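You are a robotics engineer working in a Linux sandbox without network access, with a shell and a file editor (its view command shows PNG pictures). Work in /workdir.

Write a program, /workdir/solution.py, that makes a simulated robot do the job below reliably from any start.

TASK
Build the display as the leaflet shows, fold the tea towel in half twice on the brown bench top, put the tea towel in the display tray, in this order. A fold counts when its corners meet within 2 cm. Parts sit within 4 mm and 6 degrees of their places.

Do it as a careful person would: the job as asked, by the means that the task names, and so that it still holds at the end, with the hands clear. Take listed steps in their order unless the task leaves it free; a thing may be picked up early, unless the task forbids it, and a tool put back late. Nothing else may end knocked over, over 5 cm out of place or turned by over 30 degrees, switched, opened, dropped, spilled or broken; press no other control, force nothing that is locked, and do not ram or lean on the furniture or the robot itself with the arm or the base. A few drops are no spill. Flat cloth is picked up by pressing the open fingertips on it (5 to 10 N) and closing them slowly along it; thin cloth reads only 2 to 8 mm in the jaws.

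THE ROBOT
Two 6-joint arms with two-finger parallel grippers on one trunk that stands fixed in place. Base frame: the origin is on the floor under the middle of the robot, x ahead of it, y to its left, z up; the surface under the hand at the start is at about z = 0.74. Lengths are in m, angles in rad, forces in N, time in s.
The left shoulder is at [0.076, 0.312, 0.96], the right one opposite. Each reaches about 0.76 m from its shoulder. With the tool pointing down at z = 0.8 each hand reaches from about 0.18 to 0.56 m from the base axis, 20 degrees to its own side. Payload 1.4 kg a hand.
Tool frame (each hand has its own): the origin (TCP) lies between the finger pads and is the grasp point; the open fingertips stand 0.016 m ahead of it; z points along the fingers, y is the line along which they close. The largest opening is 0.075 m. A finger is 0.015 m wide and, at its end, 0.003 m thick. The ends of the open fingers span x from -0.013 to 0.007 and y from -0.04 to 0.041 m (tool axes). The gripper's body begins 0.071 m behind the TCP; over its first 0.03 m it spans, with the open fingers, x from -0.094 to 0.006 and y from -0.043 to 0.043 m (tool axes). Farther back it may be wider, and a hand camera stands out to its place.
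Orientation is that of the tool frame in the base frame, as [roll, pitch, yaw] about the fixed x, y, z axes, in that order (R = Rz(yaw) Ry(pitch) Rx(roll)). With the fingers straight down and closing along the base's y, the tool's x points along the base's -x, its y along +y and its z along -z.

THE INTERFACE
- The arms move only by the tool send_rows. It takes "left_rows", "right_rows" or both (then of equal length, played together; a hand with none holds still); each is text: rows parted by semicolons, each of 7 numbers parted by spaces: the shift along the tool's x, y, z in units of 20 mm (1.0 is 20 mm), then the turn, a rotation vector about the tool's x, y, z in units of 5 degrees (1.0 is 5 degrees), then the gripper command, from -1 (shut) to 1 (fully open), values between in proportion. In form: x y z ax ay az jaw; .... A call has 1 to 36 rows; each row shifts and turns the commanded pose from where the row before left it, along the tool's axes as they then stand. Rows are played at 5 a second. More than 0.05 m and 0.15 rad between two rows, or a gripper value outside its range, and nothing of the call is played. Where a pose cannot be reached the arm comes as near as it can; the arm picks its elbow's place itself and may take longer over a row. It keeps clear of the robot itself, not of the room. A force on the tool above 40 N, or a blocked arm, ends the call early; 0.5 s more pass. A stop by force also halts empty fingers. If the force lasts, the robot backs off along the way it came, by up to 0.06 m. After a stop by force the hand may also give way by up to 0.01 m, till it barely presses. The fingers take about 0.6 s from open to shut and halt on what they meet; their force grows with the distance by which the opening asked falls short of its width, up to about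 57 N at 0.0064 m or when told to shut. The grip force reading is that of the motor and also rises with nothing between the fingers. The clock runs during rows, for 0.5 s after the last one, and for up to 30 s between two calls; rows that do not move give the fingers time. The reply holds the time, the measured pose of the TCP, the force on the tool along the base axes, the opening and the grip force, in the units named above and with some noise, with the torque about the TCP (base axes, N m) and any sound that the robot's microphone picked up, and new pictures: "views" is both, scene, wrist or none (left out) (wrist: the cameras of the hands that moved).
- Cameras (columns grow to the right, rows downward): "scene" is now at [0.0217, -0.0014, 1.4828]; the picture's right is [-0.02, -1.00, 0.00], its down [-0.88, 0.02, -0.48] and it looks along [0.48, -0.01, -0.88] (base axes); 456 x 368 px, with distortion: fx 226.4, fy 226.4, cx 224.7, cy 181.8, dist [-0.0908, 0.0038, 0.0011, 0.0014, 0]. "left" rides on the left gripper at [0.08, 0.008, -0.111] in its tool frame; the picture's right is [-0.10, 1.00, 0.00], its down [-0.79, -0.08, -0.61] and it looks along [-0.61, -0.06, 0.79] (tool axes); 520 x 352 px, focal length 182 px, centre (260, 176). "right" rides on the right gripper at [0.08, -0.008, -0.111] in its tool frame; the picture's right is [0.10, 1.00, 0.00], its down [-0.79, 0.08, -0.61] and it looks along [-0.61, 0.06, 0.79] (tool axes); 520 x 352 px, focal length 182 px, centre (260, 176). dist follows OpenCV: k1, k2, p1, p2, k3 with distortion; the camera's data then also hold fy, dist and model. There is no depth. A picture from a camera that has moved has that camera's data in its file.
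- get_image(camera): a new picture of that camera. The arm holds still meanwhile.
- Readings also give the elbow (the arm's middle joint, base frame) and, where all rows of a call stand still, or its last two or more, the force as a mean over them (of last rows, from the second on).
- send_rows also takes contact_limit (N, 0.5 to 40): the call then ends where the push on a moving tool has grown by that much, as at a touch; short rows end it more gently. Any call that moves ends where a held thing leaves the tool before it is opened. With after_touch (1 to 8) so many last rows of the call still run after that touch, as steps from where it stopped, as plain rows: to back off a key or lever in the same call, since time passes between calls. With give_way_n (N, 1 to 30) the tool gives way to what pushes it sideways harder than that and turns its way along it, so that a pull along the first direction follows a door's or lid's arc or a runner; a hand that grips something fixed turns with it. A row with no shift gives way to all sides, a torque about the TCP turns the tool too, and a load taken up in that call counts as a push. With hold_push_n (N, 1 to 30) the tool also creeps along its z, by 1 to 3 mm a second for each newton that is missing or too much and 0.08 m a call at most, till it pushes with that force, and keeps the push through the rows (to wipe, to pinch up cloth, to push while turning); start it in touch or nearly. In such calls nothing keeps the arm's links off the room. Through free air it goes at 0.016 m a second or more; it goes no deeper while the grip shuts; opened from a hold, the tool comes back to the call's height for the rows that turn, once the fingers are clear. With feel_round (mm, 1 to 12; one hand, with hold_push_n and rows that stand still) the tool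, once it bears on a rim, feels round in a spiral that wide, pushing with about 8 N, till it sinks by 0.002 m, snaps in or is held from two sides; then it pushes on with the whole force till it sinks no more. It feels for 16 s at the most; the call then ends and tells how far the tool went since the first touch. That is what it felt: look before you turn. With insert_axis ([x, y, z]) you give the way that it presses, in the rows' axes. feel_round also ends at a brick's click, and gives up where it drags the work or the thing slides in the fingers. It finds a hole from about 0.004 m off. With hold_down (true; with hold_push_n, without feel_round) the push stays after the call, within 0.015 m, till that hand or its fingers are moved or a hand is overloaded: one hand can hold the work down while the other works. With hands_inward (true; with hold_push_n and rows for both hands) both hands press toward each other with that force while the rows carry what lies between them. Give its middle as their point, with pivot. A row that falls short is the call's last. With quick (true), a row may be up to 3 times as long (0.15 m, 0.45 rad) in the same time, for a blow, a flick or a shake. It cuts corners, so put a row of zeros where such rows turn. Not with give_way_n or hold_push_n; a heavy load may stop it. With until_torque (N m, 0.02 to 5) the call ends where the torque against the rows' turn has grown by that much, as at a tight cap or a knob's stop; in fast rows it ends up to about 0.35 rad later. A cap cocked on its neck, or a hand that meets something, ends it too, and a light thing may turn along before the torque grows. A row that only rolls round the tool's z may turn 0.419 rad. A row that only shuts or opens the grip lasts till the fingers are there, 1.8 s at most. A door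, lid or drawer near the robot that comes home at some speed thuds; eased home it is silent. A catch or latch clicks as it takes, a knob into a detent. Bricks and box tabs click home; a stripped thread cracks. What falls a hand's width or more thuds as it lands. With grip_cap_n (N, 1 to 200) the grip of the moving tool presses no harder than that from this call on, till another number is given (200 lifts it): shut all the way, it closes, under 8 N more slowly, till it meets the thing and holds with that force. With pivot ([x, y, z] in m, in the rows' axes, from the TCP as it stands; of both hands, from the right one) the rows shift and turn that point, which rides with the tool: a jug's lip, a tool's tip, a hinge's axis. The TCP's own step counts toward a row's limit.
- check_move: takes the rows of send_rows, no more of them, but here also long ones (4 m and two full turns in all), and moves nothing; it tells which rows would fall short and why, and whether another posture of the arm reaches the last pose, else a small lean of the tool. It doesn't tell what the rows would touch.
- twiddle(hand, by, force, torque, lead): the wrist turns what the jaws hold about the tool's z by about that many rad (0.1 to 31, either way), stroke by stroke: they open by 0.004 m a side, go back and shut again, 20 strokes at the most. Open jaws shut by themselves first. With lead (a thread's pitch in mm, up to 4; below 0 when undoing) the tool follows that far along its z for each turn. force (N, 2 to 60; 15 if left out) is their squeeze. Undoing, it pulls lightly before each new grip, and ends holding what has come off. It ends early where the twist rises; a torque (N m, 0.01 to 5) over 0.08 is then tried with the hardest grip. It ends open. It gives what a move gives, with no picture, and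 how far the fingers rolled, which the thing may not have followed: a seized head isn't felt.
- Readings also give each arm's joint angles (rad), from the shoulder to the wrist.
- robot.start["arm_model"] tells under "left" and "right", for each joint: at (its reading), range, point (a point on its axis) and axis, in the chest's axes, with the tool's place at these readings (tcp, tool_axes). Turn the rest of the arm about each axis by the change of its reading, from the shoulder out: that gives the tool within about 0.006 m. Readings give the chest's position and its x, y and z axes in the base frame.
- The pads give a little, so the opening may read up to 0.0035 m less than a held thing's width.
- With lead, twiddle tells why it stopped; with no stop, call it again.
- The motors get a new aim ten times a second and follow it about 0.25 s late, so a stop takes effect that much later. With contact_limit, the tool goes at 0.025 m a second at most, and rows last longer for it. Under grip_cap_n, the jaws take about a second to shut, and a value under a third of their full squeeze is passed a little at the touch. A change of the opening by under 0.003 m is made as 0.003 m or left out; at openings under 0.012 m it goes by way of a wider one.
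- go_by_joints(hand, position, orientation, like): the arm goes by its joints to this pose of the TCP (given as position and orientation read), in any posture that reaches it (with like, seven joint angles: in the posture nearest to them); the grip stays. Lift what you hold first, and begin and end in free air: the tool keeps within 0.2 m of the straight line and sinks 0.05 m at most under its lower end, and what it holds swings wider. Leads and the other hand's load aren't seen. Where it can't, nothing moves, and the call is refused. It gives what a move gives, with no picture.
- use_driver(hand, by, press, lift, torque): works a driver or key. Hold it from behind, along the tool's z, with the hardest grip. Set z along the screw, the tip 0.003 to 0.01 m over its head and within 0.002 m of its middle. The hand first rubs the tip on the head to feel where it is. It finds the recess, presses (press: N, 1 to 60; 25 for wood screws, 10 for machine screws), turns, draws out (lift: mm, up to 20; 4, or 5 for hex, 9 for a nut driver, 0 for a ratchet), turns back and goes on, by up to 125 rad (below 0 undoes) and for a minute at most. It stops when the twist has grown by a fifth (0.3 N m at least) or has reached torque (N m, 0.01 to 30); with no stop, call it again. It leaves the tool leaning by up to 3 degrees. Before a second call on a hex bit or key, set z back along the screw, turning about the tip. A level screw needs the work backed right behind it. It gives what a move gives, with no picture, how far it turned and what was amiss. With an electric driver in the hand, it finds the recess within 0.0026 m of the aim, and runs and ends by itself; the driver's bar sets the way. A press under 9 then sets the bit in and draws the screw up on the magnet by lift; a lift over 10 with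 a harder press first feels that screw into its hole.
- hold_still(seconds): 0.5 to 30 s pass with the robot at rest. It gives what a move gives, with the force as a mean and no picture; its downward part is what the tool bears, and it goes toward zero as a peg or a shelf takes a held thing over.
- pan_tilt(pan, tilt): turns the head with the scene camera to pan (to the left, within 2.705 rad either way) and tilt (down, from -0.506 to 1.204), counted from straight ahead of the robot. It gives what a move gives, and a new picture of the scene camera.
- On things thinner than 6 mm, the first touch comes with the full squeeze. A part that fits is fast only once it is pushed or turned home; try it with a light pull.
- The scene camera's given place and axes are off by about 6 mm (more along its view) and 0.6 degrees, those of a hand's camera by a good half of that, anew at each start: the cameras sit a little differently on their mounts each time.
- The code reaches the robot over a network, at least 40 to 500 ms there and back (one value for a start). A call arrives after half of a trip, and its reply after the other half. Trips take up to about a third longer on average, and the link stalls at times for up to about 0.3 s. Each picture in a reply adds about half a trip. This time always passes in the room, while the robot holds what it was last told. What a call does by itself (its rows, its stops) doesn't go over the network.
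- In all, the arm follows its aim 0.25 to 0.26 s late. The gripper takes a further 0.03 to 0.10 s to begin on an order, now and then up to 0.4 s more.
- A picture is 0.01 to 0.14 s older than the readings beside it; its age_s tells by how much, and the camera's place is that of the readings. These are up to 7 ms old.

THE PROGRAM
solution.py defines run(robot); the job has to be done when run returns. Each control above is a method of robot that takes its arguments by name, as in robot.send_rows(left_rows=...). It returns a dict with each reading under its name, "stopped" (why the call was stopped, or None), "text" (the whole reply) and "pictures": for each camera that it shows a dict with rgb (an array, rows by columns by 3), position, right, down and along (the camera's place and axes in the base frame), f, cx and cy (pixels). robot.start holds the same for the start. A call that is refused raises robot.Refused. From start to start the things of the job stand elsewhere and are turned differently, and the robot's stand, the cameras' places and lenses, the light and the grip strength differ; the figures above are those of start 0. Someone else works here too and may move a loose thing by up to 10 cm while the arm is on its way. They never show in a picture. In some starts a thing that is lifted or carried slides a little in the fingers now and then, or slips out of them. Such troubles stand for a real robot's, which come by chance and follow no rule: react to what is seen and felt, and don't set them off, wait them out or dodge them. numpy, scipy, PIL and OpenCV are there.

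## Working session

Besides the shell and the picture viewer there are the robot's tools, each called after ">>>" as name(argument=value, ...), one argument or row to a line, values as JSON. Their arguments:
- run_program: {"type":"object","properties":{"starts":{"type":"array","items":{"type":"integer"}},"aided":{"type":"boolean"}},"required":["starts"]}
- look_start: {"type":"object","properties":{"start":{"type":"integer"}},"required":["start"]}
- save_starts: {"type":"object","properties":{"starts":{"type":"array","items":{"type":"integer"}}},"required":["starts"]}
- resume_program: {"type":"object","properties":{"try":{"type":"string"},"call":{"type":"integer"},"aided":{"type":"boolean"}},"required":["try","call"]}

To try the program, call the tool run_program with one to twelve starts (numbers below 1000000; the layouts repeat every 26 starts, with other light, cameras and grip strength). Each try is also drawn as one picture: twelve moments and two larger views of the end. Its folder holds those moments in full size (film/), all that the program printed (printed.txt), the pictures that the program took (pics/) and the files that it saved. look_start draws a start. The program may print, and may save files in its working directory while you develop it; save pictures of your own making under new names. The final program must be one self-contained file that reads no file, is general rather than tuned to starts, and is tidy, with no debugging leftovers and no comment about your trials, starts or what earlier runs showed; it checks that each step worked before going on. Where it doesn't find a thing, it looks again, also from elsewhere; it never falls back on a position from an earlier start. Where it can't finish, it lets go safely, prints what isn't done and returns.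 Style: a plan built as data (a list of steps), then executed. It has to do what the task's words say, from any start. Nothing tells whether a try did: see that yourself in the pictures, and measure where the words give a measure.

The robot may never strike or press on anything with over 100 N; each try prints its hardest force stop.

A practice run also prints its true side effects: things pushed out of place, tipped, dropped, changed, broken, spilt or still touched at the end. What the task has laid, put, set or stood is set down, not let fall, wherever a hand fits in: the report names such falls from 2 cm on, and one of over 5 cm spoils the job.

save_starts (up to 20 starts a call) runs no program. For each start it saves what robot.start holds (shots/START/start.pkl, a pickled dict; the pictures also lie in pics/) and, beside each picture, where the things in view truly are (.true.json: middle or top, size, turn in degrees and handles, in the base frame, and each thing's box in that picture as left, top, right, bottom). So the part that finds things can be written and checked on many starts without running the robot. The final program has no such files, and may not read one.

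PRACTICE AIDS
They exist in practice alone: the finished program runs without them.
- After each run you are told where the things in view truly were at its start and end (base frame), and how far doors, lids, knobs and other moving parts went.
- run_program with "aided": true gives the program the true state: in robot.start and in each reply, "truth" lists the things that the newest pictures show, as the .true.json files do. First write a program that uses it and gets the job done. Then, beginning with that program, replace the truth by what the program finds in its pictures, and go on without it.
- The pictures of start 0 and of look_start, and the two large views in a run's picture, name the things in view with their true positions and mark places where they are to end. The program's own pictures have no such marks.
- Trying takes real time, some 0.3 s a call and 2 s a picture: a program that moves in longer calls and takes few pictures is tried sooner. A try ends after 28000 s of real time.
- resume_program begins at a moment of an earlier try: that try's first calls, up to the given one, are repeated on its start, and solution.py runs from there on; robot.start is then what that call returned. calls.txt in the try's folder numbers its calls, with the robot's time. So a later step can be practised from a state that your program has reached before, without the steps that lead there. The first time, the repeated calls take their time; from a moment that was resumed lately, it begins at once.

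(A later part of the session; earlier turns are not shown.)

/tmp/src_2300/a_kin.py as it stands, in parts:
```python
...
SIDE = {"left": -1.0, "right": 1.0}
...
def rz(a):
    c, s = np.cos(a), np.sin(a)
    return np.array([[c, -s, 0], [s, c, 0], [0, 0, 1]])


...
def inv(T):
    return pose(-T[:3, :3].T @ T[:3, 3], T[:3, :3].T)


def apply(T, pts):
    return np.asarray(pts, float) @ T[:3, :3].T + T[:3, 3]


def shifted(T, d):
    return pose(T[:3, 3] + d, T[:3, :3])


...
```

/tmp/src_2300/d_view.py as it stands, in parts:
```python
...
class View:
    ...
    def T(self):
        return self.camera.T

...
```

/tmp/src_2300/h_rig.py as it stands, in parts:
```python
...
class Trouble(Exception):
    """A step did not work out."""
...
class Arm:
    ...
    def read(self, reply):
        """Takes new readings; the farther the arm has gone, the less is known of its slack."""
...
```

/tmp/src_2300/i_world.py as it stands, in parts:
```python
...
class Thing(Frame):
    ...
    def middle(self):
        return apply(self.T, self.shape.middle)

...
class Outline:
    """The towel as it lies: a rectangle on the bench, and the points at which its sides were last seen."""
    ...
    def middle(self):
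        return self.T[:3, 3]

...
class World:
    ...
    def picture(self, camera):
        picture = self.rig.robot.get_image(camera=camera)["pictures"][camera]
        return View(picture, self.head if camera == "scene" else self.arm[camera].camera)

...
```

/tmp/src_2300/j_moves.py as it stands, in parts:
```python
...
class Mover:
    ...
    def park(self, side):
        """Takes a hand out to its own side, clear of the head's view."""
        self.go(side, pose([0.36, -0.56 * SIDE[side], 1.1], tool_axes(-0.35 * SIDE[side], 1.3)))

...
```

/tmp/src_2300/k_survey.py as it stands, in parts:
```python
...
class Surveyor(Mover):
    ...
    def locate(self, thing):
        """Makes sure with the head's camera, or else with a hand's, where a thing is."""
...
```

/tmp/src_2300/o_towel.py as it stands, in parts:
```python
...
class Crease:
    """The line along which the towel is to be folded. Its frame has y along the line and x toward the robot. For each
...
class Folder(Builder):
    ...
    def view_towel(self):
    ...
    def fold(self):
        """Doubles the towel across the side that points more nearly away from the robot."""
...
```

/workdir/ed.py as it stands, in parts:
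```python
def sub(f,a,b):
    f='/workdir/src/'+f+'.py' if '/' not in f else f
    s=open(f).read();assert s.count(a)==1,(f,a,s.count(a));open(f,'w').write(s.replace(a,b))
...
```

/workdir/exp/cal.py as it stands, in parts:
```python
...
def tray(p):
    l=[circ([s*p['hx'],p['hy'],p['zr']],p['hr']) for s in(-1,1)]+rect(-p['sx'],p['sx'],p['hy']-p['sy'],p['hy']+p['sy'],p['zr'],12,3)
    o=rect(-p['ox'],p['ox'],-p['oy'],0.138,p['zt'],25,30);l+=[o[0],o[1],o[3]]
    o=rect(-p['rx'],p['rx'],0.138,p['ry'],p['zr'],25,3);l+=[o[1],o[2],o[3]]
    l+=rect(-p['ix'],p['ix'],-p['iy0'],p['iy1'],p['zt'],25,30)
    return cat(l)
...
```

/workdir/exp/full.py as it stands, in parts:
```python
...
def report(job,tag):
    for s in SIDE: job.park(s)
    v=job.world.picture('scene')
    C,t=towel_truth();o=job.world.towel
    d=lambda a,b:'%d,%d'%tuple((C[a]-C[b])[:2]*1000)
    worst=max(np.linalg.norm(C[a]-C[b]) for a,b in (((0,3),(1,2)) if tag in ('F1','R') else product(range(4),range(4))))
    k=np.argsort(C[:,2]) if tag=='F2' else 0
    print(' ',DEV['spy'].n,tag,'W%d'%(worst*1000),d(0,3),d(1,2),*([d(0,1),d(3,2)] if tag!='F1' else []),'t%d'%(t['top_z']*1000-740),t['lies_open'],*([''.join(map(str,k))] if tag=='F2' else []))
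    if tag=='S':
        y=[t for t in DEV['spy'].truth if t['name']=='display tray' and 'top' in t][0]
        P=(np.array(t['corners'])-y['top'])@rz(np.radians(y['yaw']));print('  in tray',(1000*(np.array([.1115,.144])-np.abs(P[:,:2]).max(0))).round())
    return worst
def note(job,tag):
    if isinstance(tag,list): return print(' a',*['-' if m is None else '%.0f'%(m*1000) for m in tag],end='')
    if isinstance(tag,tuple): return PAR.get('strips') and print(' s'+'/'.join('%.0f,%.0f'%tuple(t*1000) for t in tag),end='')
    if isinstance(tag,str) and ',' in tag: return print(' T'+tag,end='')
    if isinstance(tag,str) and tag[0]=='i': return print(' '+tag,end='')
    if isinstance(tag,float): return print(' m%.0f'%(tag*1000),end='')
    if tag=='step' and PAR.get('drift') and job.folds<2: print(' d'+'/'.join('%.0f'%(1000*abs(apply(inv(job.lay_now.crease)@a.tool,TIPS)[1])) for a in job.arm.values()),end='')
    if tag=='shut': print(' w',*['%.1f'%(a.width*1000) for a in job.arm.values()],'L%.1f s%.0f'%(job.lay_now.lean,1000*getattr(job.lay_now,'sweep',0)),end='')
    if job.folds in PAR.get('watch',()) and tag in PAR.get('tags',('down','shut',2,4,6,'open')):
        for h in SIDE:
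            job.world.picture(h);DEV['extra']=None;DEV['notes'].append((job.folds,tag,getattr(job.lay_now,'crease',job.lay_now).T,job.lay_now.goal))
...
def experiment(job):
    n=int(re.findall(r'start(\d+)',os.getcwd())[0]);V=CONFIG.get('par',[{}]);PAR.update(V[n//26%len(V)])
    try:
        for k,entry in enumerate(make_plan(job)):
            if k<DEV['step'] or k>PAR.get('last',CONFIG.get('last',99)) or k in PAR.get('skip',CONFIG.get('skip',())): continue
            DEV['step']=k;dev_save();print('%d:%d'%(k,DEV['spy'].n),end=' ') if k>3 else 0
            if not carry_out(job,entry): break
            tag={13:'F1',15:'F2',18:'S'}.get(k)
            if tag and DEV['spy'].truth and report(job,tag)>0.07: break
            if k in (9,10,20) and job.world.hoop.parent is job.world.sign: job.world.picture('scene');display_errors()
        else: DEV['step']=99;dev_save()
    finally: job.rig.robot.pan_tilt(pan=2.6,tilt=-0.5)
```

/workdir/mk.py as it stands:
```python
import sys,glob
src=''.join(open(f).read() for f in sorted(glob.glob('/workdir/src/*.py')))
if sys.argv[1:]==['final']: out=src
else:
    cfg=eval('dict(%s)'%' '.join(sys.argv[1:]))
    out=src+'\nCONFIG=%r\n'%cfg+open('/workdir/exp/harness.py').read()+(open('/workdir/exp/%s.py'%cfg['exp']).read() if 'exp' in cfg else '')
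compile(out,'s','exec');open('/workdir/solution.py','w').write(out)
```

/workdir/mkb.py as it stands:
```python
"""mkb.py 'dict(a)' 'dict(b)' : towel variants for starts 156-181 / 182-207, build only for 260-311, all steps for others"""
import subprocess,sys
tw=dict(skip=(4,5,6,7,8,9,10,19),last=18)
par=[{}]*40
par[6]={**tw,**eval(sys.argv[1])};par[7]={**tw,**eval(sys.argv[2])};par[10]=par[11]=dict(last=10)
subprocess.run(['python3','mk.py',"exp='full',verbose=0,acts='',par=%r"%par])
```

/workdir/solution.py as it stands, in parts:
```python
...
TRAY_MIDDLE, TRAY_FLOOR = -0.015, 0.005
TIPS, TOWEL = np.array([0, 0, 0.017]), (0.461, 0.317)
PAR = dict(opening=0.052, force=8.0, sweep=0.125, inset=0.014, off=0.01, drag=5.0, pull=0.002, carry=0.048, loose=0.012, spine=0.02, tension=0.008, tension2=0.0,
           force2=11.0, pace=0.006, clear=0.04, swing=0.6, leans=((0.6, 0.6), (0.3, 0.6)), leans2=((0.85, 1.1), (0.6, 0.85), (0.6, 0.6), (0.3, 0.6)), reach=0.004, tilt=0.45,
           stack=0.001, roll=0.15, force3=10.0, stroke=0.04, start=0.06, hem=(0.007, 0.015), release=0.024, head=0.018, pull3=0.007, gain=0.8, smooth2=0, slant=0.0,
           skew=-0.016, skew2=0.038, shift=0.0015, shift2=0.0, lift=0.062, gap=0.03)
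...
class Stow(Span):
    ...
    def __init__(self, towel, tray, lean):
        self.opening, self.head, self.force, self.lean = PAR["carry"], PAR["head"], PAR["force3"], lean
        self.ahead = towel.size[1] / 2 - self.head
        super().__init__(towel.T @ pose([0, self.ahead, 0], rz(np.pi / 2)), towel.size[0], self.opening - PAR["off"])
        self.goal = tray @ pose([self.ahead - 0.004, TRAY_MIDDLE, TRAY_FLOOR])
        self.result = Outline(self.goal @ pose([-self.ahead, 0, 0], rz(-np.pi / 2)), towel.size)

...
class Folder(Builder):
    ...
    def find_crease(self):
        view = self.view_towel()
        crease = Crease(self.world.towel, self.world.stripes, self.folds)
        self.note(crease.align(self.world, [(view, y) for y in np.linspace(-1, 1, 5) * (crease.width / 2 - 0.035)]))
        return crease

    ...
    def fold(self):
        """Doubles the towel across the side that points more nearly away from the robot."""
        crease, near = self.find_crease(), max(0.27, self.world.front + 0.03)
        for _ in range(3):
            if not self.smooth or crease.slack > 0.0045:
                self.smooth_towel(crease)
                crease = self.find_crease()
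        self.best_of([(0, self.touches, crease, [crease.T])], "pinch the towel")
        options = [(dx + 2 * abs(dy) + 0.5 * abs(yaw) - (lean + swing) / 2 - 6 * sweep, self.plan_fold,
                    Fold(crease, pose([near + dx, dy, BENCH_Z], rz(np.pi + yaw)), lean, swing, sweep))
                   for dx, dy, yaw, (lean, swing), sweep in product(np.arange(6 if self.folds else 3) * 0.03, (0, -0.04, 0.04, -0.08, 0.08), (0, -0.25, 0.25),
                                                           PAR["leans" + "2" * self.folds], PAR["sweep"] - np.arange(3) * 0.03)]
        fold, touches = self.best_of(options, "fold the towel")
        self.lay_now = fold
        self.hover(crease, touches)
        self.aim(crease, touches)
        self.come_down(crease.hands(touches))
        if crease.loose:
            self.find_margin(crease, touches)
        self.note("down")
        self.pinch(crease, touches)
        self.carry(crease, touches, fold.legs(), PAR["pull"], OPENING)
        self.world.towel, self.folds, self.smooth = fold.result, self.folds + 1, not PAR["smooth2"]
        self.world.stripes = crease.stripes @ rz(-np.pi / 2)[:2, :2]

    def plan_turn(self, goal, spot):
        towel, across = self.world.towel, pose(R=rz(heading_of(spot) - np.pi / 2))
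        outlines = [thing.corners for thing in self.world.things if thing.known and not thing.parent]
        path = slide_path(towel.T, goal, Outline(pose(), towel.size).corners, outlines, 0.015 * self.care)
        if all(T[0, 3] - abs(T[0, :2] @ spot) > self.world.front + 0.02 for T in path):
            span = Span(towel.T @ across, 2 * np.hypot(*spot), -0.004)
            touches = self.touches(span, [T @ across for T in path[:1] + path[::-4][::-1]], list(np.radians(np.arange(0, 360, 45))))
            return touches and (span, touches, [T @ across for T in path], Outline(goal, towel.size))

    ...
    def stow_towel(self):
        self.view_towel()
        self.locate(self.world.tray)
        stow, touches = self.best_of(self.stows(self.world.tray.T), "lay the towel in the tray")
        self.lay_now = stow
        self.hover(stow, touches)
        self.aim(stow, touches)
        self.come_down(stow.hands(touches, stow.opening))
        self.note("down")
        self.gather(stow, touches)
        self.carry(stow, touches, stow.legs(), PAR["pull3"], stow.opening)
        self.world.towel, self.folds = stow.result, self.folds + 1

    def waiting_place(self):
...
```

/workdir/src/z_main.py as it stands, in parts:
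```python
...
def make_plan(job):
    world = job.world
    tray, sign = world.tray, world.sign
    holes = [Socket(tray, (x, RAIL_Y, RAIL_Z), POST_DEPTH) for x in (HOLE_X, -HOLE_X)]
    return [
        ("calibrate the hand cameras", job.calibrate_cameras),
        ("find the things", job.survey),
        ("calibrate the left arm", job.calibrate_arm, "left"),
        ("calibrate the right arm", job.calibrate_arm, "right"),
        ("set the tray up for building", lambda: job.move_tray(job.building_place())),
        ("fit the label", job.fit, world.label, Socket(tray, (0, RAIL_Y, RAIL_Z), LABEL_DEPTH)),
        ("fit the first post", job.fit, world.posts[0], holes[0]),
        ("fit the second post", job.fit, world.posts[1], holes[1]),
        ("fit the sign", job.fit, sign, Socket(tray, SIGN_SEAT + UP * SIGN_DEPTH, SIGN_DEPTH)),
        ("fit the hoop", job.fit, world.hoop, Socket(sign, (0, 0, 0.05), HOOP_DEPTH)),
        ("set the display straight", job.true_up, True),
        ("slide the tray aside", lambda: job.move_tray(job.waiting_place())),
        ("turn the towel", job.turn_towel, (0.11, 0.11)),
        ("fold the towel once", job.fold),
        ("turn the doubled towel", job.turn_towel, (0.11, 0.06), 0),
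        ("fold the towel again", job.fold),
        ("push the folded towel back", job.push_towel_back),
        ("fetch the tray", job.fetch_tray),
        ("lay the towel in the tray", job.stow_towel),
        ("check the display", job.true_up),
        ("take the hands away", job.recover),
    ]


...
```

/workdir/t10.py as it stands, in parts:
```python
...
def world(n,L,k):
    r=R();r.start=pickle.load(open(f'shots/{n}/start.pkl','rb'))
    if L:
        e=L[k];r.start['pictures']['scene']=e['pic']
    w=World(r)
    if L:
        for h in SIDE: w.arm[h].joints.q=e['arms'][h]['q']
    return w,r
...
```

```bash
cd /workdir && cat src/n_display.py
```

```text
LABEL_DEPTH, POST_DEPTH, SIGN_DEPTH, HOOP_DEPTH = 0.014, 0.022, 0.02, 0.018
SIGN_SEAT = np.array([0, RAIL_Y, RAIL_Z - POST_DEPTH + 0.11 - SIGN_DEPTH])
HOOP_SEAT = SIGN_SEAT + UP * (0.05 - HOOP_DEPTH)
# How a part can shift in its socket. The posts rock in their holes, and with them the sign.
ROCKING = spread(0, np.array([2.5, 1, 0]))
PLAY = {LABEL: SEATED, POST: SEATED + spread(0, np.array([1.5, 1.5, 0])), HOOP: SEATED + spread(0, np.array([0, 0, 2.5])),
        SIGN: SEATED / 3 + doubt_about(UP * (SIGN_DEPTH - 0.11), np.eye(3), ROCKING, pose())}
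WATCH_VIEWS = [(heading, tilt, aside) for heading in (-0.9, -0.6, -0.3, 0, 0.3, 0.6) for tilt in (1.1, 0.9, 0.7)
               for aside in (-0.5, 0, 0.5)]


# Ways into a tight socket. A part leans so that one corner dips in, slides to the socket's wall and is stood up
# against that. Each way gives that corner and where it first touches (mm along and across), then its stages: the
# lean along and across and the twist (degrees), and the force along, across and up (N).
ASTRAY = 24
PEG_WAY = ((0, 6), (0, -4), [(0, 20, 0, 0, 3, -2), (0, 20, 0, 0, 2, -3), (0, 0, 0, 0, 1.2, -3.5)])
WAYS = {
    POST: PEG_WAY,
    HOOP: PEG_WAY,
    SIGN: ((0, 6), (0, 4), [(0, 20, 0, 0, -2.5, -2), (0, 20, 0, 1.5, -1.2, -2), (0, 20, 0, -1.5, -1.2, -2),
                            (0, 0, 0, 0, -1, -4)]),
    LABEL: ((35, 6), (-4, -4), [(7, 20, 3, 3, 2.5, -2), (7, 20, 3, 3, 0.6, -2), (0, 20, 3, 1.5, 0.3, -2.5),
                                (0, 20, 0, 0, 2, -2), (0, 0, 0, 0, 1.2, -4)]),
}


class Socket:
    """The place of a part: its pose on the thing that takes it, and how deep it goes in there."""

    def __init__(self, host, point, depth):
        self.host, self.local, self.depth = host, pose(np.array(point) - UP * depth), depth
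        self.misses = 0

    @property
    def T(self):
        return self.host.T @ self.local


class Entry:
    """One way of a part into its socket: its turn there, and the directions along and across."""

    def __init__(self, socket, shape, turn, along, across):
        self.socket, self.turn, self.axes = socket, pose(R=rz(turn)), np.array([along, across, UP])
        corner, start, stages = WAYS[shape]
        self.corner, self.start = np.array(corner) @ self.axes[:2] / 1000, np.array([*start, 0.0])
        self.leans, self.forces = np.hsplit(np.array(stages, float), 2)

    @property
    def seat(self):
        return self.socket.T @ self.turn

    def pose(self, lean, at):
        """The part's pose at this lean, with its corner so many mm from the socket's mouth."""
        place = self.corner + UP * self.socket.depth + at @ self.axes / 1000
        R = rot(np.cross(*self.axes[:2]) * np.radians(lean[2])) @ rot(np.cross(UP, np.radians(lean) @ self.axes))
        return self.socket.T @ pose(place, R) @ pose(-self.corner) @ self.turn

    def over(self, height):
        return self.pose(self.leans[0], self.start + UP * height)

    def holds(self, T):
        """Whether a part at T sits in the socket."""
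        off = inv(self.seat) @ T
        return np.hypot(*off[:2, 3]) < 0.009 and off[2, 3] < 0.004 and off[2, 2] > np.cos(0.14)

    def reached(self, T):
        """Where the corner is, with the part at T."""
        place = apply(inv(self.socket.T) @ T @ inv(self.turn), self.corner)
        return self.axes @ (place - self.corner - UP * self.socket.depth) * 1000


class Builder(Handler):
    """Moves the tray and fits the parts of the display."""

    def tray_path(self, goal):
        """Poses that slide the tray toward a goal, swerving round the towel and the leaflet."""
        world = self.world
        outlines = [world.towel.corners] + [world.leaflet.corners] * world.leaflet.known
        return slide_path(on_bench(world.tray.T), goal, TRAY.corners, outlines, 0.02)

    def move_tray(self, goal):
        tray, arm = self.world.tray, self.arm["right"]
        for attempt in range(5):
            self.locate(tray)
            path = self.tray_path(goal)
            distance, angle = gap(tray.T, path[-1])
            if distance + 0.2 * angle < 0.02 + 0.008 * attempt:
                return
            for count in (len(path), len(path) * 2 // 3, len(path) // 3):
                poses = [tray.T] + path[:count][::-3]
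                rated = [(min(min(arm.ease(T @ g.T) for T in poses), 0.3) - 0.3 * g.cost, g) for g in TRAY_GRASPS]
                grasp = next((g for ease, g in sorted(rated, key=lambda entry: -entry[0])
                              if ease > 0.03 and self.can_hold("right", tray, g, tray.T, 0.008)
                              and all(self.room("right", arm.solve(T @ g.T), BEAM) > 0.025 for T in poses)), None)
                if grasp:
                    self.drag_tray(grasp, goal, count / len(path))
                    break
        raise Trouble("the tray does not get to its place")

    def drag_tray(self, grasp, goal, share):
        tray, arm = self.world.tray, self.arm["right"]
        self.come_to("right", tray, grasp)
        self.rig.set_jaws({"right": 0.0}, rows=5)
        path, G = self.tray_path(goal), inv(on_bench(tray.T)) @ arm.tool
        if arm.width > 0.002:
            path = path[:round(len(path) * share)]
            aims = [T @ G for T in path]
            for _ in range(2):
                self.rig.follow({"right": aims}, free=False)
                tray.put(None, on_bench(arm.tool @ inv(G)), STANDING, STANDING)
                if not self.look("right", [tray]) or gap(tray.T, path[-1])[0] > 0.04 or self.rig.stopped:
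                    break
                aims, G = line(aims[-1], path[-1] @ inv(on_bench(tray.T)) @ aims[-1], 0.008, 0.03), inv(on_bench(tray.T)) @ arm.tool
            self.rig.move("right", arm.tool, free=False)
        self.let_go("right", grasp.opening, 0.07)
        self.look("right", [tray])

    def building_place(self):
        towel = self.world.towel.corners
        return pose([max(0.36, towel[:, 0].min() + 0.09), towel[:, 1].min() - 0.06 - RAIL_Y, BENCH_Z])

    def entries(self, part, grasp, socket):
        """The entries by which the right hand can bring a part into its socket with this grasp, the best first."""
        arm, count = self.arm["right"], 24 if part.shape is POST else 2
        obstacles = self.obstacles("right", [part], other_arm=False)

        def awkward(turn):
            T = socket.T @ pose(R=rz(turn)) @ grasp.T
            return -arm.comfort(T) - 0.25 * T[1, 2]

        for turn in sorted(np.arange(count) * 2 * np.pi / count, key=awkward)[:8]:
            if not self.can_hold("right", part, grasp, socket.T @ pose(R=rz(turn)), 0.003, True):
                continue
            if part.shape in (POST, HOOP):
                closing = unit(rz(turn) @ grasp.T[:3, 1] * (1, 1, 0))
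                ways = [(np.cross(closing, UP), s * closing) for s in (1, -1)]
            else:
                ways = [(a * X_AXIS, b * Y_AXIS) for a in (1, -1) for b in (1, -1)]
            entries = [Entry(socket, part.shape, turn, *axes) for axes in ways]
            for entry in sorted(entries, key=lambda e: (e.over(0) @ grasp.T)[2, 2] - arm.comfort(e.over(0) @ grasp.T)):
                tools = [entry.pose(lean, -UP * 5) @ grasp.T for lean in np.unique(entry.leans, axis=0)]
                if self.can_lift("right", entry.over(0) @ grasp.T, 0.025) and all(
                        self.fits("right", T, obstacles, 0.004, width=grasp.width, load=False) for T in tools):
                    yield entry

    def holds(self, part, T):
        """The ways in which a part can be picked up from T."""
        sides = [side for side, s in SIDE.items() if s * T[1, 3] < 0.16 or self.care < 0.3]
        holds = [(side, g) for side in sides for g in GRASPS[part.shape]
                 if self.can_lift(side, T @ g.aim, 0.035) and self.can_hold(side, part, g, T)]
        return sorted(holds, key=lambda hold: hold[1].cost - 2 * min(0.25, self.arm[hold[0]].ease(T @ hold[1].aim)))

    def relay_places(self, part, rest):
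        """Free poses between the arms at which a part can be set down and taken up again."""
        near = self.world.towel.corners[:, 0].min() + 0.02 + 0.3 * np.ptp(part.shape.corners, axis=0).max()
        others = [s for thing in self.world.things if thing is not part for s in thing.solids]
        for yaw in np.radians([0, 180, 25, -25, 155, 205, 55, -55, 125, 235, 90, 270]):
            for dx, y in ((0, 0), (0, 0.07), (0, -0.07), (0.06, 0)):
                T = pose([max(0.33, near) + dx, y, BENCH_Z + 0.001], rz(yaw)) @ rest
                if clearance(placed(part.shape.solids, T), others) >= 0.03:
                    yield T

    def put_down(self, side, part):
        """Sets a part down between the arms in any way that the hand can, the steadiest first."""
        grasp, shape = Grasp(inv(part.local), self.arm[side].width), part.shape
        rests = [FLAT[0] @ rz(k * np.pi / 6) for k in range(12)] if shape is POST else [np.eye(3)] * (shape is not HOOP) + [*FLAT]
        for self.care, tilt in product((1.0, 0.3), (0, 0.12, -0.12, 0.25, -0.25, 0.6, -0.6, 1.0, -1.0)):
            for R in [R @ rot(axis * tilt) for R in rests for axis in (grasp.T[:3, 1], grasp.T[:3, 0])]:
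                for T in self.relay_places(part, pose(-UP * (shape.corners @ R[2]).min(), R)):
                    if self.can_hold(side, part, grasp, T, leaving=True) and self.can_lift(side, T @ grasp.T, 0.04):
                        self.set_down(side, part, T)
                        return part.lose()

    def way_on(self, part, holds, socket):
        """The best of these holds for getting a part to its socket, and the move that follows it; or None."""
        fitting = cache(lambda grasp: any(self.entries(part, grasp, socket)))
        for side, grasp in holds:
            if side == "right" and (grasp.cost < 0.3 or part.shape in (POST, HOOP)) and fitting(grasp):
                return side, grasp, (self.insert, part, socket)
        if part.shape in (LABEL, SIGN):
            finals = [g for g in GRASPS[part.shape] if g.cost < 0.3 and fitting(g)]
            places = [T for T in self.relay_places(part, pose()) if any(self.can_hold("right", part, g, T) for g in finals)]
            for side, grasp in holds:
                for T in places:
                    if self.can_hold(side, part, grasp, T, leaving=True) and self.can_lift(side, T @ grasp.T, 0.04):
                        return side, grasp, (self.set_down, side, part, T)
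        pairs = [(grasp, final) for side, grasp in holds if side == "left" for final in GRASPS[part.shape]
                 if final.cost < 1.3 and np.linalg.norm((grasp.T - final.T) @ (0, 0, PAD, 1)) > 0.012]
        for margin in (0.015, 0.007):
            for grasp, final in sorted(pairs, key=lambda pair: pair[0].cost + pair[1].cost):
                if fitting(final) and self.hands_clear(grasp, final, margin * max(self.care, 0.4)):
                    T = self.meeting(part, grasp, final)
                    if T is not None:
                        return "left", grasp, (self.hand_over, part, final, T)
        return None

    def fit(self, part, socket):
        """Brings a part from wherever it is into its socket."""
        for _ in range(14):
            side = self.holder(part)
            if not side:
                self.locate(part)
                if part.parent is socket.host:
                    return
            for self.care in (1.0, 0.5, 0.15):
                holds = [(side, Grasp(inv(part.local), self.arm[side].width))] if side else self.holds(part, part.T)
                way = self.way_on(part, holds, socket)
                if way:
                    break
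            else:
                if side:
                    self.put_down(side, part)
                raise Trouble(f"no way to get the {part.name} to its place")
            if side:
                way[2][0](*way[2][1:])
            else:
                self.pick(way[0], part, way[1])
        raise Trouble(f"the {part.name} does not get to its place")

    def watch_poses(self, part, entry):
        """Two poses from which the left camera sees a part over its socket from different sides, the better one last."""
        left, right = self.arm["left"], self.arm["right"]
        tool, mouth = entry.seat @ inv(part.local), entry.seat[:3, 3] + UP * entry.socket.depth
        busy = [s for P in (shifted(tool, UP * 0.03), tool, drawn_back(tool, 0.04))
                for s in right.solids(right.need(P), right.width + LOOSE)]
        fixed = right.solids(right.q, right.width) + [s for thing in self.world.things if thing is not part for s in thing.solids]
        edges = apply(part.T, part.shape.edges[:, :3])
        marks, rated = edges[edges[:, 2] < part.middle[2]], []
        obstacles, outward = self.obstacles("left") + busy, heading_of(mouth - arm_base("left"))
        for heading, tilt, aside in WATCH_VIEWS:
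            poses = (viewpoint(mouth, distance, outward + heading, tilt, aside) for distance in np.arange(0.19, 0.44, 0.04))
            P = next((P for P in poses if self.fits("left", P, obstacles, 0.03)), None)
            if P is None:
                continue
            eye = (P @ left.camera.local)[:3, 3]
            screens = [(s, Q, 0.002) for s, Q in fixed + fingers(P, OPENING)]
            sight = unit(mouth - eye)
            rated.append((0.3 * abs(sight @ right.tool[:3, 1]) + 0.8 * min(-sight[2], 0.45) - 0.1 * abs(aside)
                          - hidden(eye, marks, screens).mean() - 2 * np.linalg.norm(eye - mouth), sight, P))
        if not rated:
            raise Trouble(f"the left camera gets no view of the {part.name}'s place")
        best = max(rated, key=lambda view: view[0])
        other = max(rated, key=lambda view: view[0] + np.linalg.norm(np.cross(view[1], best[1])))
        return [other[2], best[2]][other is best:]

    def insert(self, part, socket):
        arm, world = self.arm["right"], self.world
        entries = list(islice(self.entries(part, Grasp(inv(part.local), arm.width), socket), 1 + socket.misses % 4))
        entry = entries[socket.misses % 4 % len(entries)]
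        display = [thing for thing in world.things if world.tray in (thing, thing.parent)]
        with suppress(Missing):
            self.confirm("scene", world.tray)
        self.make_way("left", socket.T[:3, 3])
        self.open_hand("left")
        self.carry_to("right", part, entry.over(15))
        with suppress(Missing):
            self.confirm("right", world.tray)
        seen = self.look("right", display[1:])
        for P in self.watch_poses(part, entry):
            self.go("left", P)
            seen += self.look("left", display + [part])
        seen += self.look("right", display + [part])
        self.check_width("right", part)
        if socket.host not in seen:
            raise Trouble(f"the {socket.host.name} is not where it was")
        if np.dot(gap(part.T, entry.over(15)), (1, 0.1)) > 0.035:
            return
        home = self.slide_in(part, entry)
        if home and part.shape in (SIGN, HOOP):
            self.rig.move("right", shifted(entry.seat, (part.T - entry.seat)[:3, 3] * UP) @ inv(part.local), 0.003, 0.02, free=False)
            world.belief.forget(world.sign, PLAY[SIGN], 1.0)
        elif home:
            world.tray.local = shifted(world.tray.T, (part.T - entry.seat)[:3, 3] * (0.7, 0.7, 0))
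            self.rig.move("right", arm.tool, free=False)
        world.belief.forget(world.tray, STANDING / 3, 1.0)
        world.belief.forget(part, part.play / 3, 1.0)
        if not (home and part in self.look_twice(display + [part]) and entry.holds(part.T)):
            socket.misses += 1
            self.rig.move("right", shifted(arm.tool, UP * (0.015 - entry.reached(part.T)[2] / 1000)), 0.003, free=False)
            return
        part.put(socket.host, entry.seat, PLAY[part.shape], PLAY[part.shape])
        self.let_go("right", arm.width + LOOSE)
        if part not in self.look_twice(display + [part]):
            raise Trouble(f"the {part.name} has not stayed in its place")

    def display_true(self):
        """Whether a close look from two sides shows the sign upright, and the hoop on it and in line with it."""
        world, seen = self.world, []
        self.locate(world.tray)
        for part in (world.sign, world.hoop):
            world.belief.forget(part, part.play, 1.0)
        for heading in (0.7, -0.7):
            side = self.look_closely(world.sign.middle, [(0.26, heading * share, 0.55) for share in (1, 0.5, 0)])
            seen += self.look(side, [world.tray, world.sign, world.hoop])
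        if world.sign not in seen:
            raise Trouble("the sign is not to be seen on its posts")
        off = inv(world.tray.T @ pose(HOOP_SEAT)) @ world.hoop.T
        self.note("%d,%d,%d" % (*apply(off, HOOP.middle)[:2] * 1000, np.degrees(off[1, 0])))
        return np.hypot(*apply(off, HOOP.middle)[:2]) < 0.0045 and abs(off[1, 0]) < 0.09

    def true_up(self, anyway=False):
        """Stands the sign upright and turns the hoop into line, by gripping the hoop just where it belongs."""
        world = self.world
        for attempt in range(3):
            if (attempt or not anyway) and self.display_true():
                return
            seat, self.care = world.tray.T @ pose(HOOP_SEAT), 1.0
            holds = [(side, g) for side, g in self.holds(world.hoop, seat) if g.cost < 0.3 and g.width < 0.01]
            if not holds:
                raise Trouble("the hoop is out of reach")
            side, grasp = holds[0]
            self.make_way(OTHER[side], seat[:3, 3])
            self.open_hand(side, 0.045)
            self.go(side, self.stand_off(side, seat @ grasp.T, 0.07))
            self.confirm(side, world.tray)
            seat = world.tray.T @ pose(HOOP_SEAT)
            self.rig.move(side, seat @ grasp.T, 0.008)
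            self.rig.settle({side: seat @ grasp.T}, 0.001, 3)
            self.rig.set_jaws({side: 0.0}, rows=10)
            self.let_go(side, 0.03)
            for part, place in ((world.sign, SIGN_SEAT), (world.hoop, HOOP_SEAT)):
                part.put(part.parent, world.tray.T @ pose(place), part.play / 4, part.play)
        raise Trouble("the display does not stand true")

    def look_twice(self, things):
        return self.look("right", things) + self.look("left", things)

    def press(self, part, entry, stops):
        """Moves the part through leans, places of its corner and forces there. Returns where the corner gets to."""
        arm, path = self.arm["right"], []
        for lean, at, force in stops:
            T = entry.pose(lean, at)
            corner = apply(T @ inv(entry.turn), entry.corner)
            path.append(arm.pressing(T @ inv(part.local), corner, entry.socket.T[:3, :3] @ (force @ entry.axes)))
        if not (self.rig.track({"right": path}, free=False) and arm.aim_known):
            raise Trouble(f"the {part.name} cannot be led to its place")
        return entry.reached(part.T)

    def slide_in(self, part, entry):
        """Feels a part into its socket. Returns whether the hand has gone all the way."""
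        lean, force, depth = entry.leans[0], -1.5 * UP, entry.socket.depth * 1000
        kept = np.array([part.shape is LABEL, 1, 1])
        self.rig.move("right", entry.over(6) @ inv(part.local), 0.005)
        self.rig.settle({"right": entry.over(6) @ inv(part.local)}, 0.0015, 2)
        self.check_width("right", part)
        at = self.press(part, entry, [(lean, entry.start + UP * z, force * (z < 0)) for z in (3, 0, -1)])
        for next_lean, next_force in zip(entry.leans, entry.forces):
            count = 3 + int(np.abs(next_lean - lean).max() / 2.5)
            at = self.press(part, entry, [(lean + (next_lean - lean) * k / count, at * kept,
                                           force + (next_force - force) * min(1, k / 3)) for k in range(1, count + 1)])
            lean, force = next_lean, next_force
            if abs(at[1]) > ASTRAY:
                return False
        for _ in range(4):
            if at[2] < 1 - depth or np.hypot(*at[:2]) > ASTRAY:
                break
            before, at = at, self.press(part, entry, [(lean, at * kept - UP * z, -4 * UP) for z in (1, 2, 3)])
            if at[2] > before[2] - 1.5:
                break
        return at[2] < 4 - depth and abs(at[1]) <= ASTRAY
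```

```bash
cd /workdir && cp -r src /tmp/src_2330 && cat ed.py && python3 - <<'E'
from ed import *
sub('o_towel','[T @ across for T in path], Outline(goal, towel.size))','[T @ across for T in path], Outline(path[-1], towel.size))')
sub('o_towel','leans=((0.6, 0.6), (0.3, 0.6)),','leans=((0.3, 0.6),), bite=0.045,')
sub('o_towel','slant=0.0,','slant=0.13,')
sub('o_towel','carry=0.048,','carry=0.054,')
sub('o_towel','''towel.size[0], self.opening - PAR["off"])
''','''towel.size[0], 0.038)
        self.insets[1] = PAR["bite"]
''')
sub('o_towel','''        view = self.view_towel()
        crease = Crease(self.world.towel, self.world.stripes, self.folds)
''','''        """The crease of the towel as it lies. A pleat makes the flat towel look short, so that its middle is taken to
        be where the hands have left it."""
        left_at, view = self.world.towel, self.view_towel()
        towel = self.world.towel
        x, y, _ = apply(inv(left_at.T), towel.middle)
        if not self.folds and abs(x) < 0.06 and abs(y) < 0.03 and towel.middle[0] < left_at.middle[0] - 0.01:
            towel.T = shifted(towel.T, -x * left_at.T[:3, 0])
        self.note("x%.0f" % (x * 1000))
        crease = Crease(towel, self.world.stripes, self.folds)
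''')
sub('o_towel','''        self.world.towel, self.folds, self.smooth = fold.result, self.folds + 1, not PAR["smooth2"]
        self.world.stripes = crease.stripes @ rz(-np.pi / 2)[:2, :2]
''','''        self.world.towel, self.folds, self.smooth = fold.result, self.folds + 1, not PAR["smooth2"]
        self.world.stripes = crease.stripes @ rz(-np.pi / 2)[:2, :2]

    def check_fold(self):
        self.view_towel()
        size = np.array([TOWEL[2 - self.folds] / self.folds, TOWEL[self.folds - 1] / 2])
        self.note("z%.0f,%.0f" % tuple((self.world.towel.size - size) * 1000))
        if np.abs(self.world.towel.size - size).max() > 0.04:
            raise Trouble("the towel's halves do not lie on each other")
''')
sub('o_towel','''        self.world.towel, self.folds = stow.result, self.folds + 1
''','''        self.world.towel = stow.result
        self.view_towel()
        self.locate(self.world.tray)
        off = apply(inv(self.world.tray.T), self.world.towel.middle)[:2] - (0, TRAY_MIDDLE)
        self.note("z%.0f,%.0f" % tuple(off * 1000))
        if np.abs(off).max() > 0.055:
            raise Trouble("the towel has not come to lie in the tray")
''')
sub('z_main','''        ("turn the doubled''','''        ("check the first fold", job.check_fold),
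        ("turn the doubled''')
sub('z_main','''        ("push the folded''','''        ("check the second fold", job.check_fold),
        ("push the folded''')
s=open('exp/full.py').read()
s=s.replace("{13:'F1',15:'F2',18:'S'}","{14:'F1',17:'F2',20:'S'}").replace("k in (9,10,20)","k in (10,22)").replace("if k>3 else 0","if k>3 and k not in (14,17) else 0")
s=s.replace("if isinstance(tag,str) and ',' in tag","if isinstance(tag,str) and tag[0] in 'xz': return print(' '+tag,end='')\n    if isinstance(tag,str) and ',' in tag")
s=s.replace("    for s in SIDE: job.park(s)\n    v=job.world.picture('scene')\n","")
open('exp/full.py','w').write(s)
s=open('mkb.py').read().replace('10,19),last=18','10,21),last=20');open('mkb.py','w').write(s)
E
cat t30.py dt2.sh; grep -n "def locate" -B1 -A28 src/k_survey.py
```

```text
def sub(f,a,b):
    f='/workdir/src/'+f+'.py' if '/' not in f else f
    s=open(f).read();assert s.count(a)==1,(f,a,s.count(a));open(f,'w').write(s.replace(a,b))
def between(f,a,b,new):
    f='/workdir/src/'+f+'.py' if '/' not in f else f
    s=open(f).read();i=s.index(a);j=s.index(b,i+1) if b else len(s);open(f,'w').write(s[:i]+new+s[j:])
from dry import *
import dry as D,os
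World.find_towel=lambda w,v:True;World.towel_moved=lambda *a:False
World.stripe=lambda *a:None;Job.edge_miss=lambda *a:0.0;Job.note=lambda j,t:isinstance(t,str) and ',' in t and D.F.notes.append(t);World.cloth_edge=lambda *a:np.zeros((0,3));Job.strip=lambda *a:np.tile(np.sin(np.arange(401)/20),(9,1))
desc=lambda p:' '.join('%s%.0f'%(h[0],np.degrees(np.arcsin(np.clip(G[2,0],-1,1)))*-1) for h,G in p.items())
def lay(job,span,p,*a):
    L=job.lay_now;g=L.goal;D.F.notes.append('%s %.0f '%(g[:2,3].round(2),np.degrees(heading_of(-g[:3,0])))+desc(p)+' L%.1f s%.0f'%(L.lean,1000*getattr(L,'sweep',0))+('' if job.care==1 else '!'))
    D.F.grip.update(left=0,right=0)
for nm in ('pinch','gather'): wrapm(Job,nm,lambda j,*a:D.F.grip.update(left=.002,right=.002))
wrapm(Job,'carry',None,lay)
b=Job.best_of
def best(job,o,what):
    r=b(job,o,what);D.F.last=r
    if 'turn' in what or 'room' in what:
        _,G,path,res=r[-1];path=[T@inv(path[-1])@res.T for T in path];oh=[100*(job.world.front-Outline(T,job.world.towel.size).corners[:,0].min()) for T in path]
        D.F.notes.append(' '.join('%s%.0f'%(h[0],np.degrees(np.arccos(-G[2,2]))) for h,G in G.items())+'%s %.0f oh%.0f/%.0f j%.0f'%(path[-1][:2,3].round(2),np.degrees(heading_of(path[-1][:3,0])),max(oh),oh[-1],1000*max(gap(a,b)[0] for a,b in zip(path,path[1:])))+('' if job.care==1 else '!'))
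    return r
Job.best_of=best
def plan(job):
    job.world.stripes=np.ones(2);w=job.world;w.tray.put(None,job.building_place(),STANDING,STANDING)
    for name,f,*a in make_plan(job):
        if name.startswith('fit'): a[0].put(a[1].host,a[1].T,SEATED,SEATED)
    return make_plan(job)[11:int(os.environ.get("LAST",18))+1]
D.make_plan=plan;PAR.update(eval("dict(%s)"%os.environ.get("P","")))
if __name__=='__main__':
  for n in map(int,sys.argv[1:]): dry(n,int(os.environ.get("SEED",0)),0)
(OMP_NUM_THREADS=1 python3 t30.py $1 > /tmp/a.txt & OMP_NUM_THREADS=1 python3 t30.py $2 > /tmp/b.txt; wait); cat /tmp/a.txt /tmp/b.txt
118-
119:    def locate(self, thing):
120-        """Makes sure with the head's camera, or else with a hand's, where a thing is."""
121-        for attempt in range(3 * thing.known):
122-            for side in SIDE:
123-                if attempt == 1 and not self.held(side):
124-                    self.park(side)
125-            with suppress(Missing):
126-                return self.confirm("scene" if attempt < 2 else self.look_closely(thing.middle, CALIBRATION_VIEWS), thing)
127-        self.search(thing)
128-
129-    def search(self, thing):
130-        """Looks for a lost thing round where it was, and then all over the bench."""
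131-        world, last = self.world, np.r_[thing.middle[:2], BENCH_Z]
132-        places = lattice((world.front + 0.15, world.front + 0.42), (-0.48, 0.48), (BENCH_Z, BENCH_Z), (2, 4, 1))
133-        for place in [last, *sorted(places, key=lambda place: np.linalg.norm(place - last))]:
134-            thing.lose()
135-            camera = self.look_closely(place, [(0.33, heading, 0.25) for heading in (0, 0.6, -0.6)])
136-            if world.find(world.picture(camera), thing, place, 0.3, any_way=True):
137-                if self.look(self.look_closely(thing.middle, CALIBRATION_VIEWS[1:]), [thing]):
138-                    if thing.shape in LETTERING:
139-                        view = self.face(camera, thing)
140-                        world.see(view, thing)
141-                        world.orient_board(view, thing)
142-                    return
143-        thing.lose()
144-        raise Trouble(f"the {thing.name} is not to be found")
```

```bash
cd /workdir && python3 - <<'E'
from ed import *
sub('o_towel','''        self.view_towel()
        self.locate(self.world.tray)
        off =''','''        self.view_towel()
        off =''')
s=open('t30.py').read().replace('"LAST",18','"LAST",20').replace("and ',' in t and","and ',' in t and t[0]!='z' and");open('t30.py','w').write(s)
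E
time sh dt2.sh "0 3 5 6 12 19" "1 4 7 14 20 25" | cut -c1-330
```

```text
0 | d | l0 r17[ 0.44 -0.  ] 180 oh8/3 j4 | 60,40 [0.27 0.  ] -0 l9 r9 L0.3 s125 | | l17 r0[0.4 0. ] 0 oh4/-1 j1 | [0.42 0.  ] -0 l17 r26 L0.8 s125 | | l26 r33[ 0.58 -0.  ] 90 oh-18/-26 j11 | d d | [0.29 0.  ] -0 l9 r17 L-0.2 s0 8s
3 | d | l11 r0[0.34 0.01] -180 oh16/8 j11 | -60,-40 [0.27 0.  ] -0 l9 r9 L0.3 s95 | | l17 r0[0.38 0.  ] 0 oh0/-3 j0 | [0.33 0.  ] -0 l9 r26 L0.6 s95 | | l0 r9[ 0.49 -0.  ] 90 oh-14/-22 j11 | d d | [0.2 0. ] -0 l0 r9 L-0.7 s0 9s
5 | d | l26 r17[ 0.44 -0.  ] 180 oh8/3 j13 | 60,40 [0.27 0.  ] -0 l17 r0 L0.3 s125 | | l17 r0[0.4 0. ] 0 oh4/-1 j1 | [0.42 0.  ] -0 l26 r26 L0.8 s125 | | l26 r26[ 0.58 -0.  ] 90 oh-18/-26 j11 | d d | [0.29 0.  ] 0 l17 r9 L-0.2 s0 6s
6 | d | l26 r0[ 0.35 -0.01] 162 oh13/11 j11 | 60,24 [0.27 0.  ] -0 l17 r0 L0.3 s125 | | l9 r0[0.38 0.  ] 0 oh0/-3 j0 | [0.33 0.  ] -0 l9 r26 L0.6 s125 | | l17 r26[ 0.53 -0.  ] 90 oh-14/-26 j11 | d d | [0.25 0.  ] -0 l9 r0 L-0.3 s0 8s
12 | d | l0 r0[ 0.42 -0.  ] 180 oh6/0 j13 | 60,40 [0.27 0.  ] -0 l9 r9 L0.3 s125 | | l0 r0[0.38 0.  ] 0 oh0/-3 j0 | [0.42 0.  ] -0 l17 r26 L0.8 s125 | | l17 r26[ 0.56 -0.  ] 90 oh-23/-29 j10 | d d | [0.28 0.  ] 0 l9 r17 L-0.3 s0 6s
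19 | d | l26 r17[0.44 0.  ] -180 oh6/3 j5 | 60,40 [0.27 0.  ] -0 l9 r9 L0.3 s125 | | l17 r0[0.4 0. ] 0 oh4/-1 j1 | [0.42 0.  ] -0 l26 r26 L0.8 s125 | | l26 r26[ 0.58 -0.  ] 90 oh-18/-26 j11 | d d | [0.29 0.  ] -0 l9 r17 L-0.2 s0 4s
1 | d | l39 r17[0.44 0.  ] -180 oh10/8 j7 | -60,-40 [0.32 0.  ] -0 l26 r17 L0.3 s125 | | l26 r0[0.44 0.  ] 0 oh5/1 j0 | [0.41 0.  ] -0 l17 r26 L0.8 s125 | | l26 r33[0.59 0.  ] 90 oh-12/-22 j11 | d d | [0.31 0.  ] 0 l17 r26 L-0.2 s0 5s
4 | d | l33 r17[ 0.44 -0.  ] 180 oh8/3 j13 | 60,40 [0.27 0.  ] -0 l0 r9 L0.3 s125 | | l17 r0[0.4 0. ] 0 oh4/-1 j1 | [0.42 0.  ] -0 l26 r26 L0.8 s125 | | l26 r26[ 0.58 -0.  ] 90 oh-18/-26 j11 | d d | [0.29 0.  ] 0 l9 r17 L-0.2 s0 5s
7 | d | l17 r0[ 0.42 -0.01] 180 oh12/5 j9 | 60,40 [0.27 0.  ] -0 l9 r9 L0.3 s125 | | l17 r0[0.4 0. ] 0 oh4/-1 j1 | [0.39 0.04] -0 l17 r17 L0.8 s125 | | l26 r26[ 0.56 -0.  ] 90 oh-15/-24 j11 | d d | [0.28 0.  ] -0 l9 r17 L-0.3 s0 7s
14 | d | l26 r17[ 0.44 -0.  ] 180 oh8/3 j11 | 60,40 [0.27 0.  ] -0 l9 r9 L0.3 s125 | | l17 r0[0.4 0. ] 0 oh4/-1 j1 | [0.42 0.  ] -0 l26 r26 L0.8 s125 | | l26 r26[ 0.58 -0.  ] 90 oh-18/-26 j11 | d d | [0.29 0.  ] 0 l17 r9 L-0.2 s0 5s
20 | d | l26 r17[ 0.43 -0.  ] 180 oh14/4 j13 | 60,40 [0.27 0.  ] -0 l9 r9 L0.3 s125 | | l17 r0[0.4 0. ] 0 oh4/-1 j1 | [0.36 0.04] 14 l9 r26 L0.8 s125 | | l26 r26[0.58 0.  ] 90 oh-9/-26 j12 | d d | [0.29 0.  ] -0 l17 r9 L-0.2 s0 8s
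25 | d | l33 r17[ 0.44 -0.  ] 180 oh11/8 j3 | -60,-40 [0.32 0.  ] -0 l26 r17 L0.3 s125 | | l26 r0[0.44 0.  ] 0 oh5/1 j0 | [0.41 0.  ] -0 l26 r26 L0.8 s125 | | l33 r26[0.59 0.  ] 90 oh-12/-22 j11 | d d | [0.31 0.  ] 0 l26 r17 L-0.2 s0 4s
real	0m41.897s
user	1m16.655s
sys	0m0.209s
```

```bash
cd /workdir && python3 mkb.py "{}" "{}"
```

```text
(no output)
```

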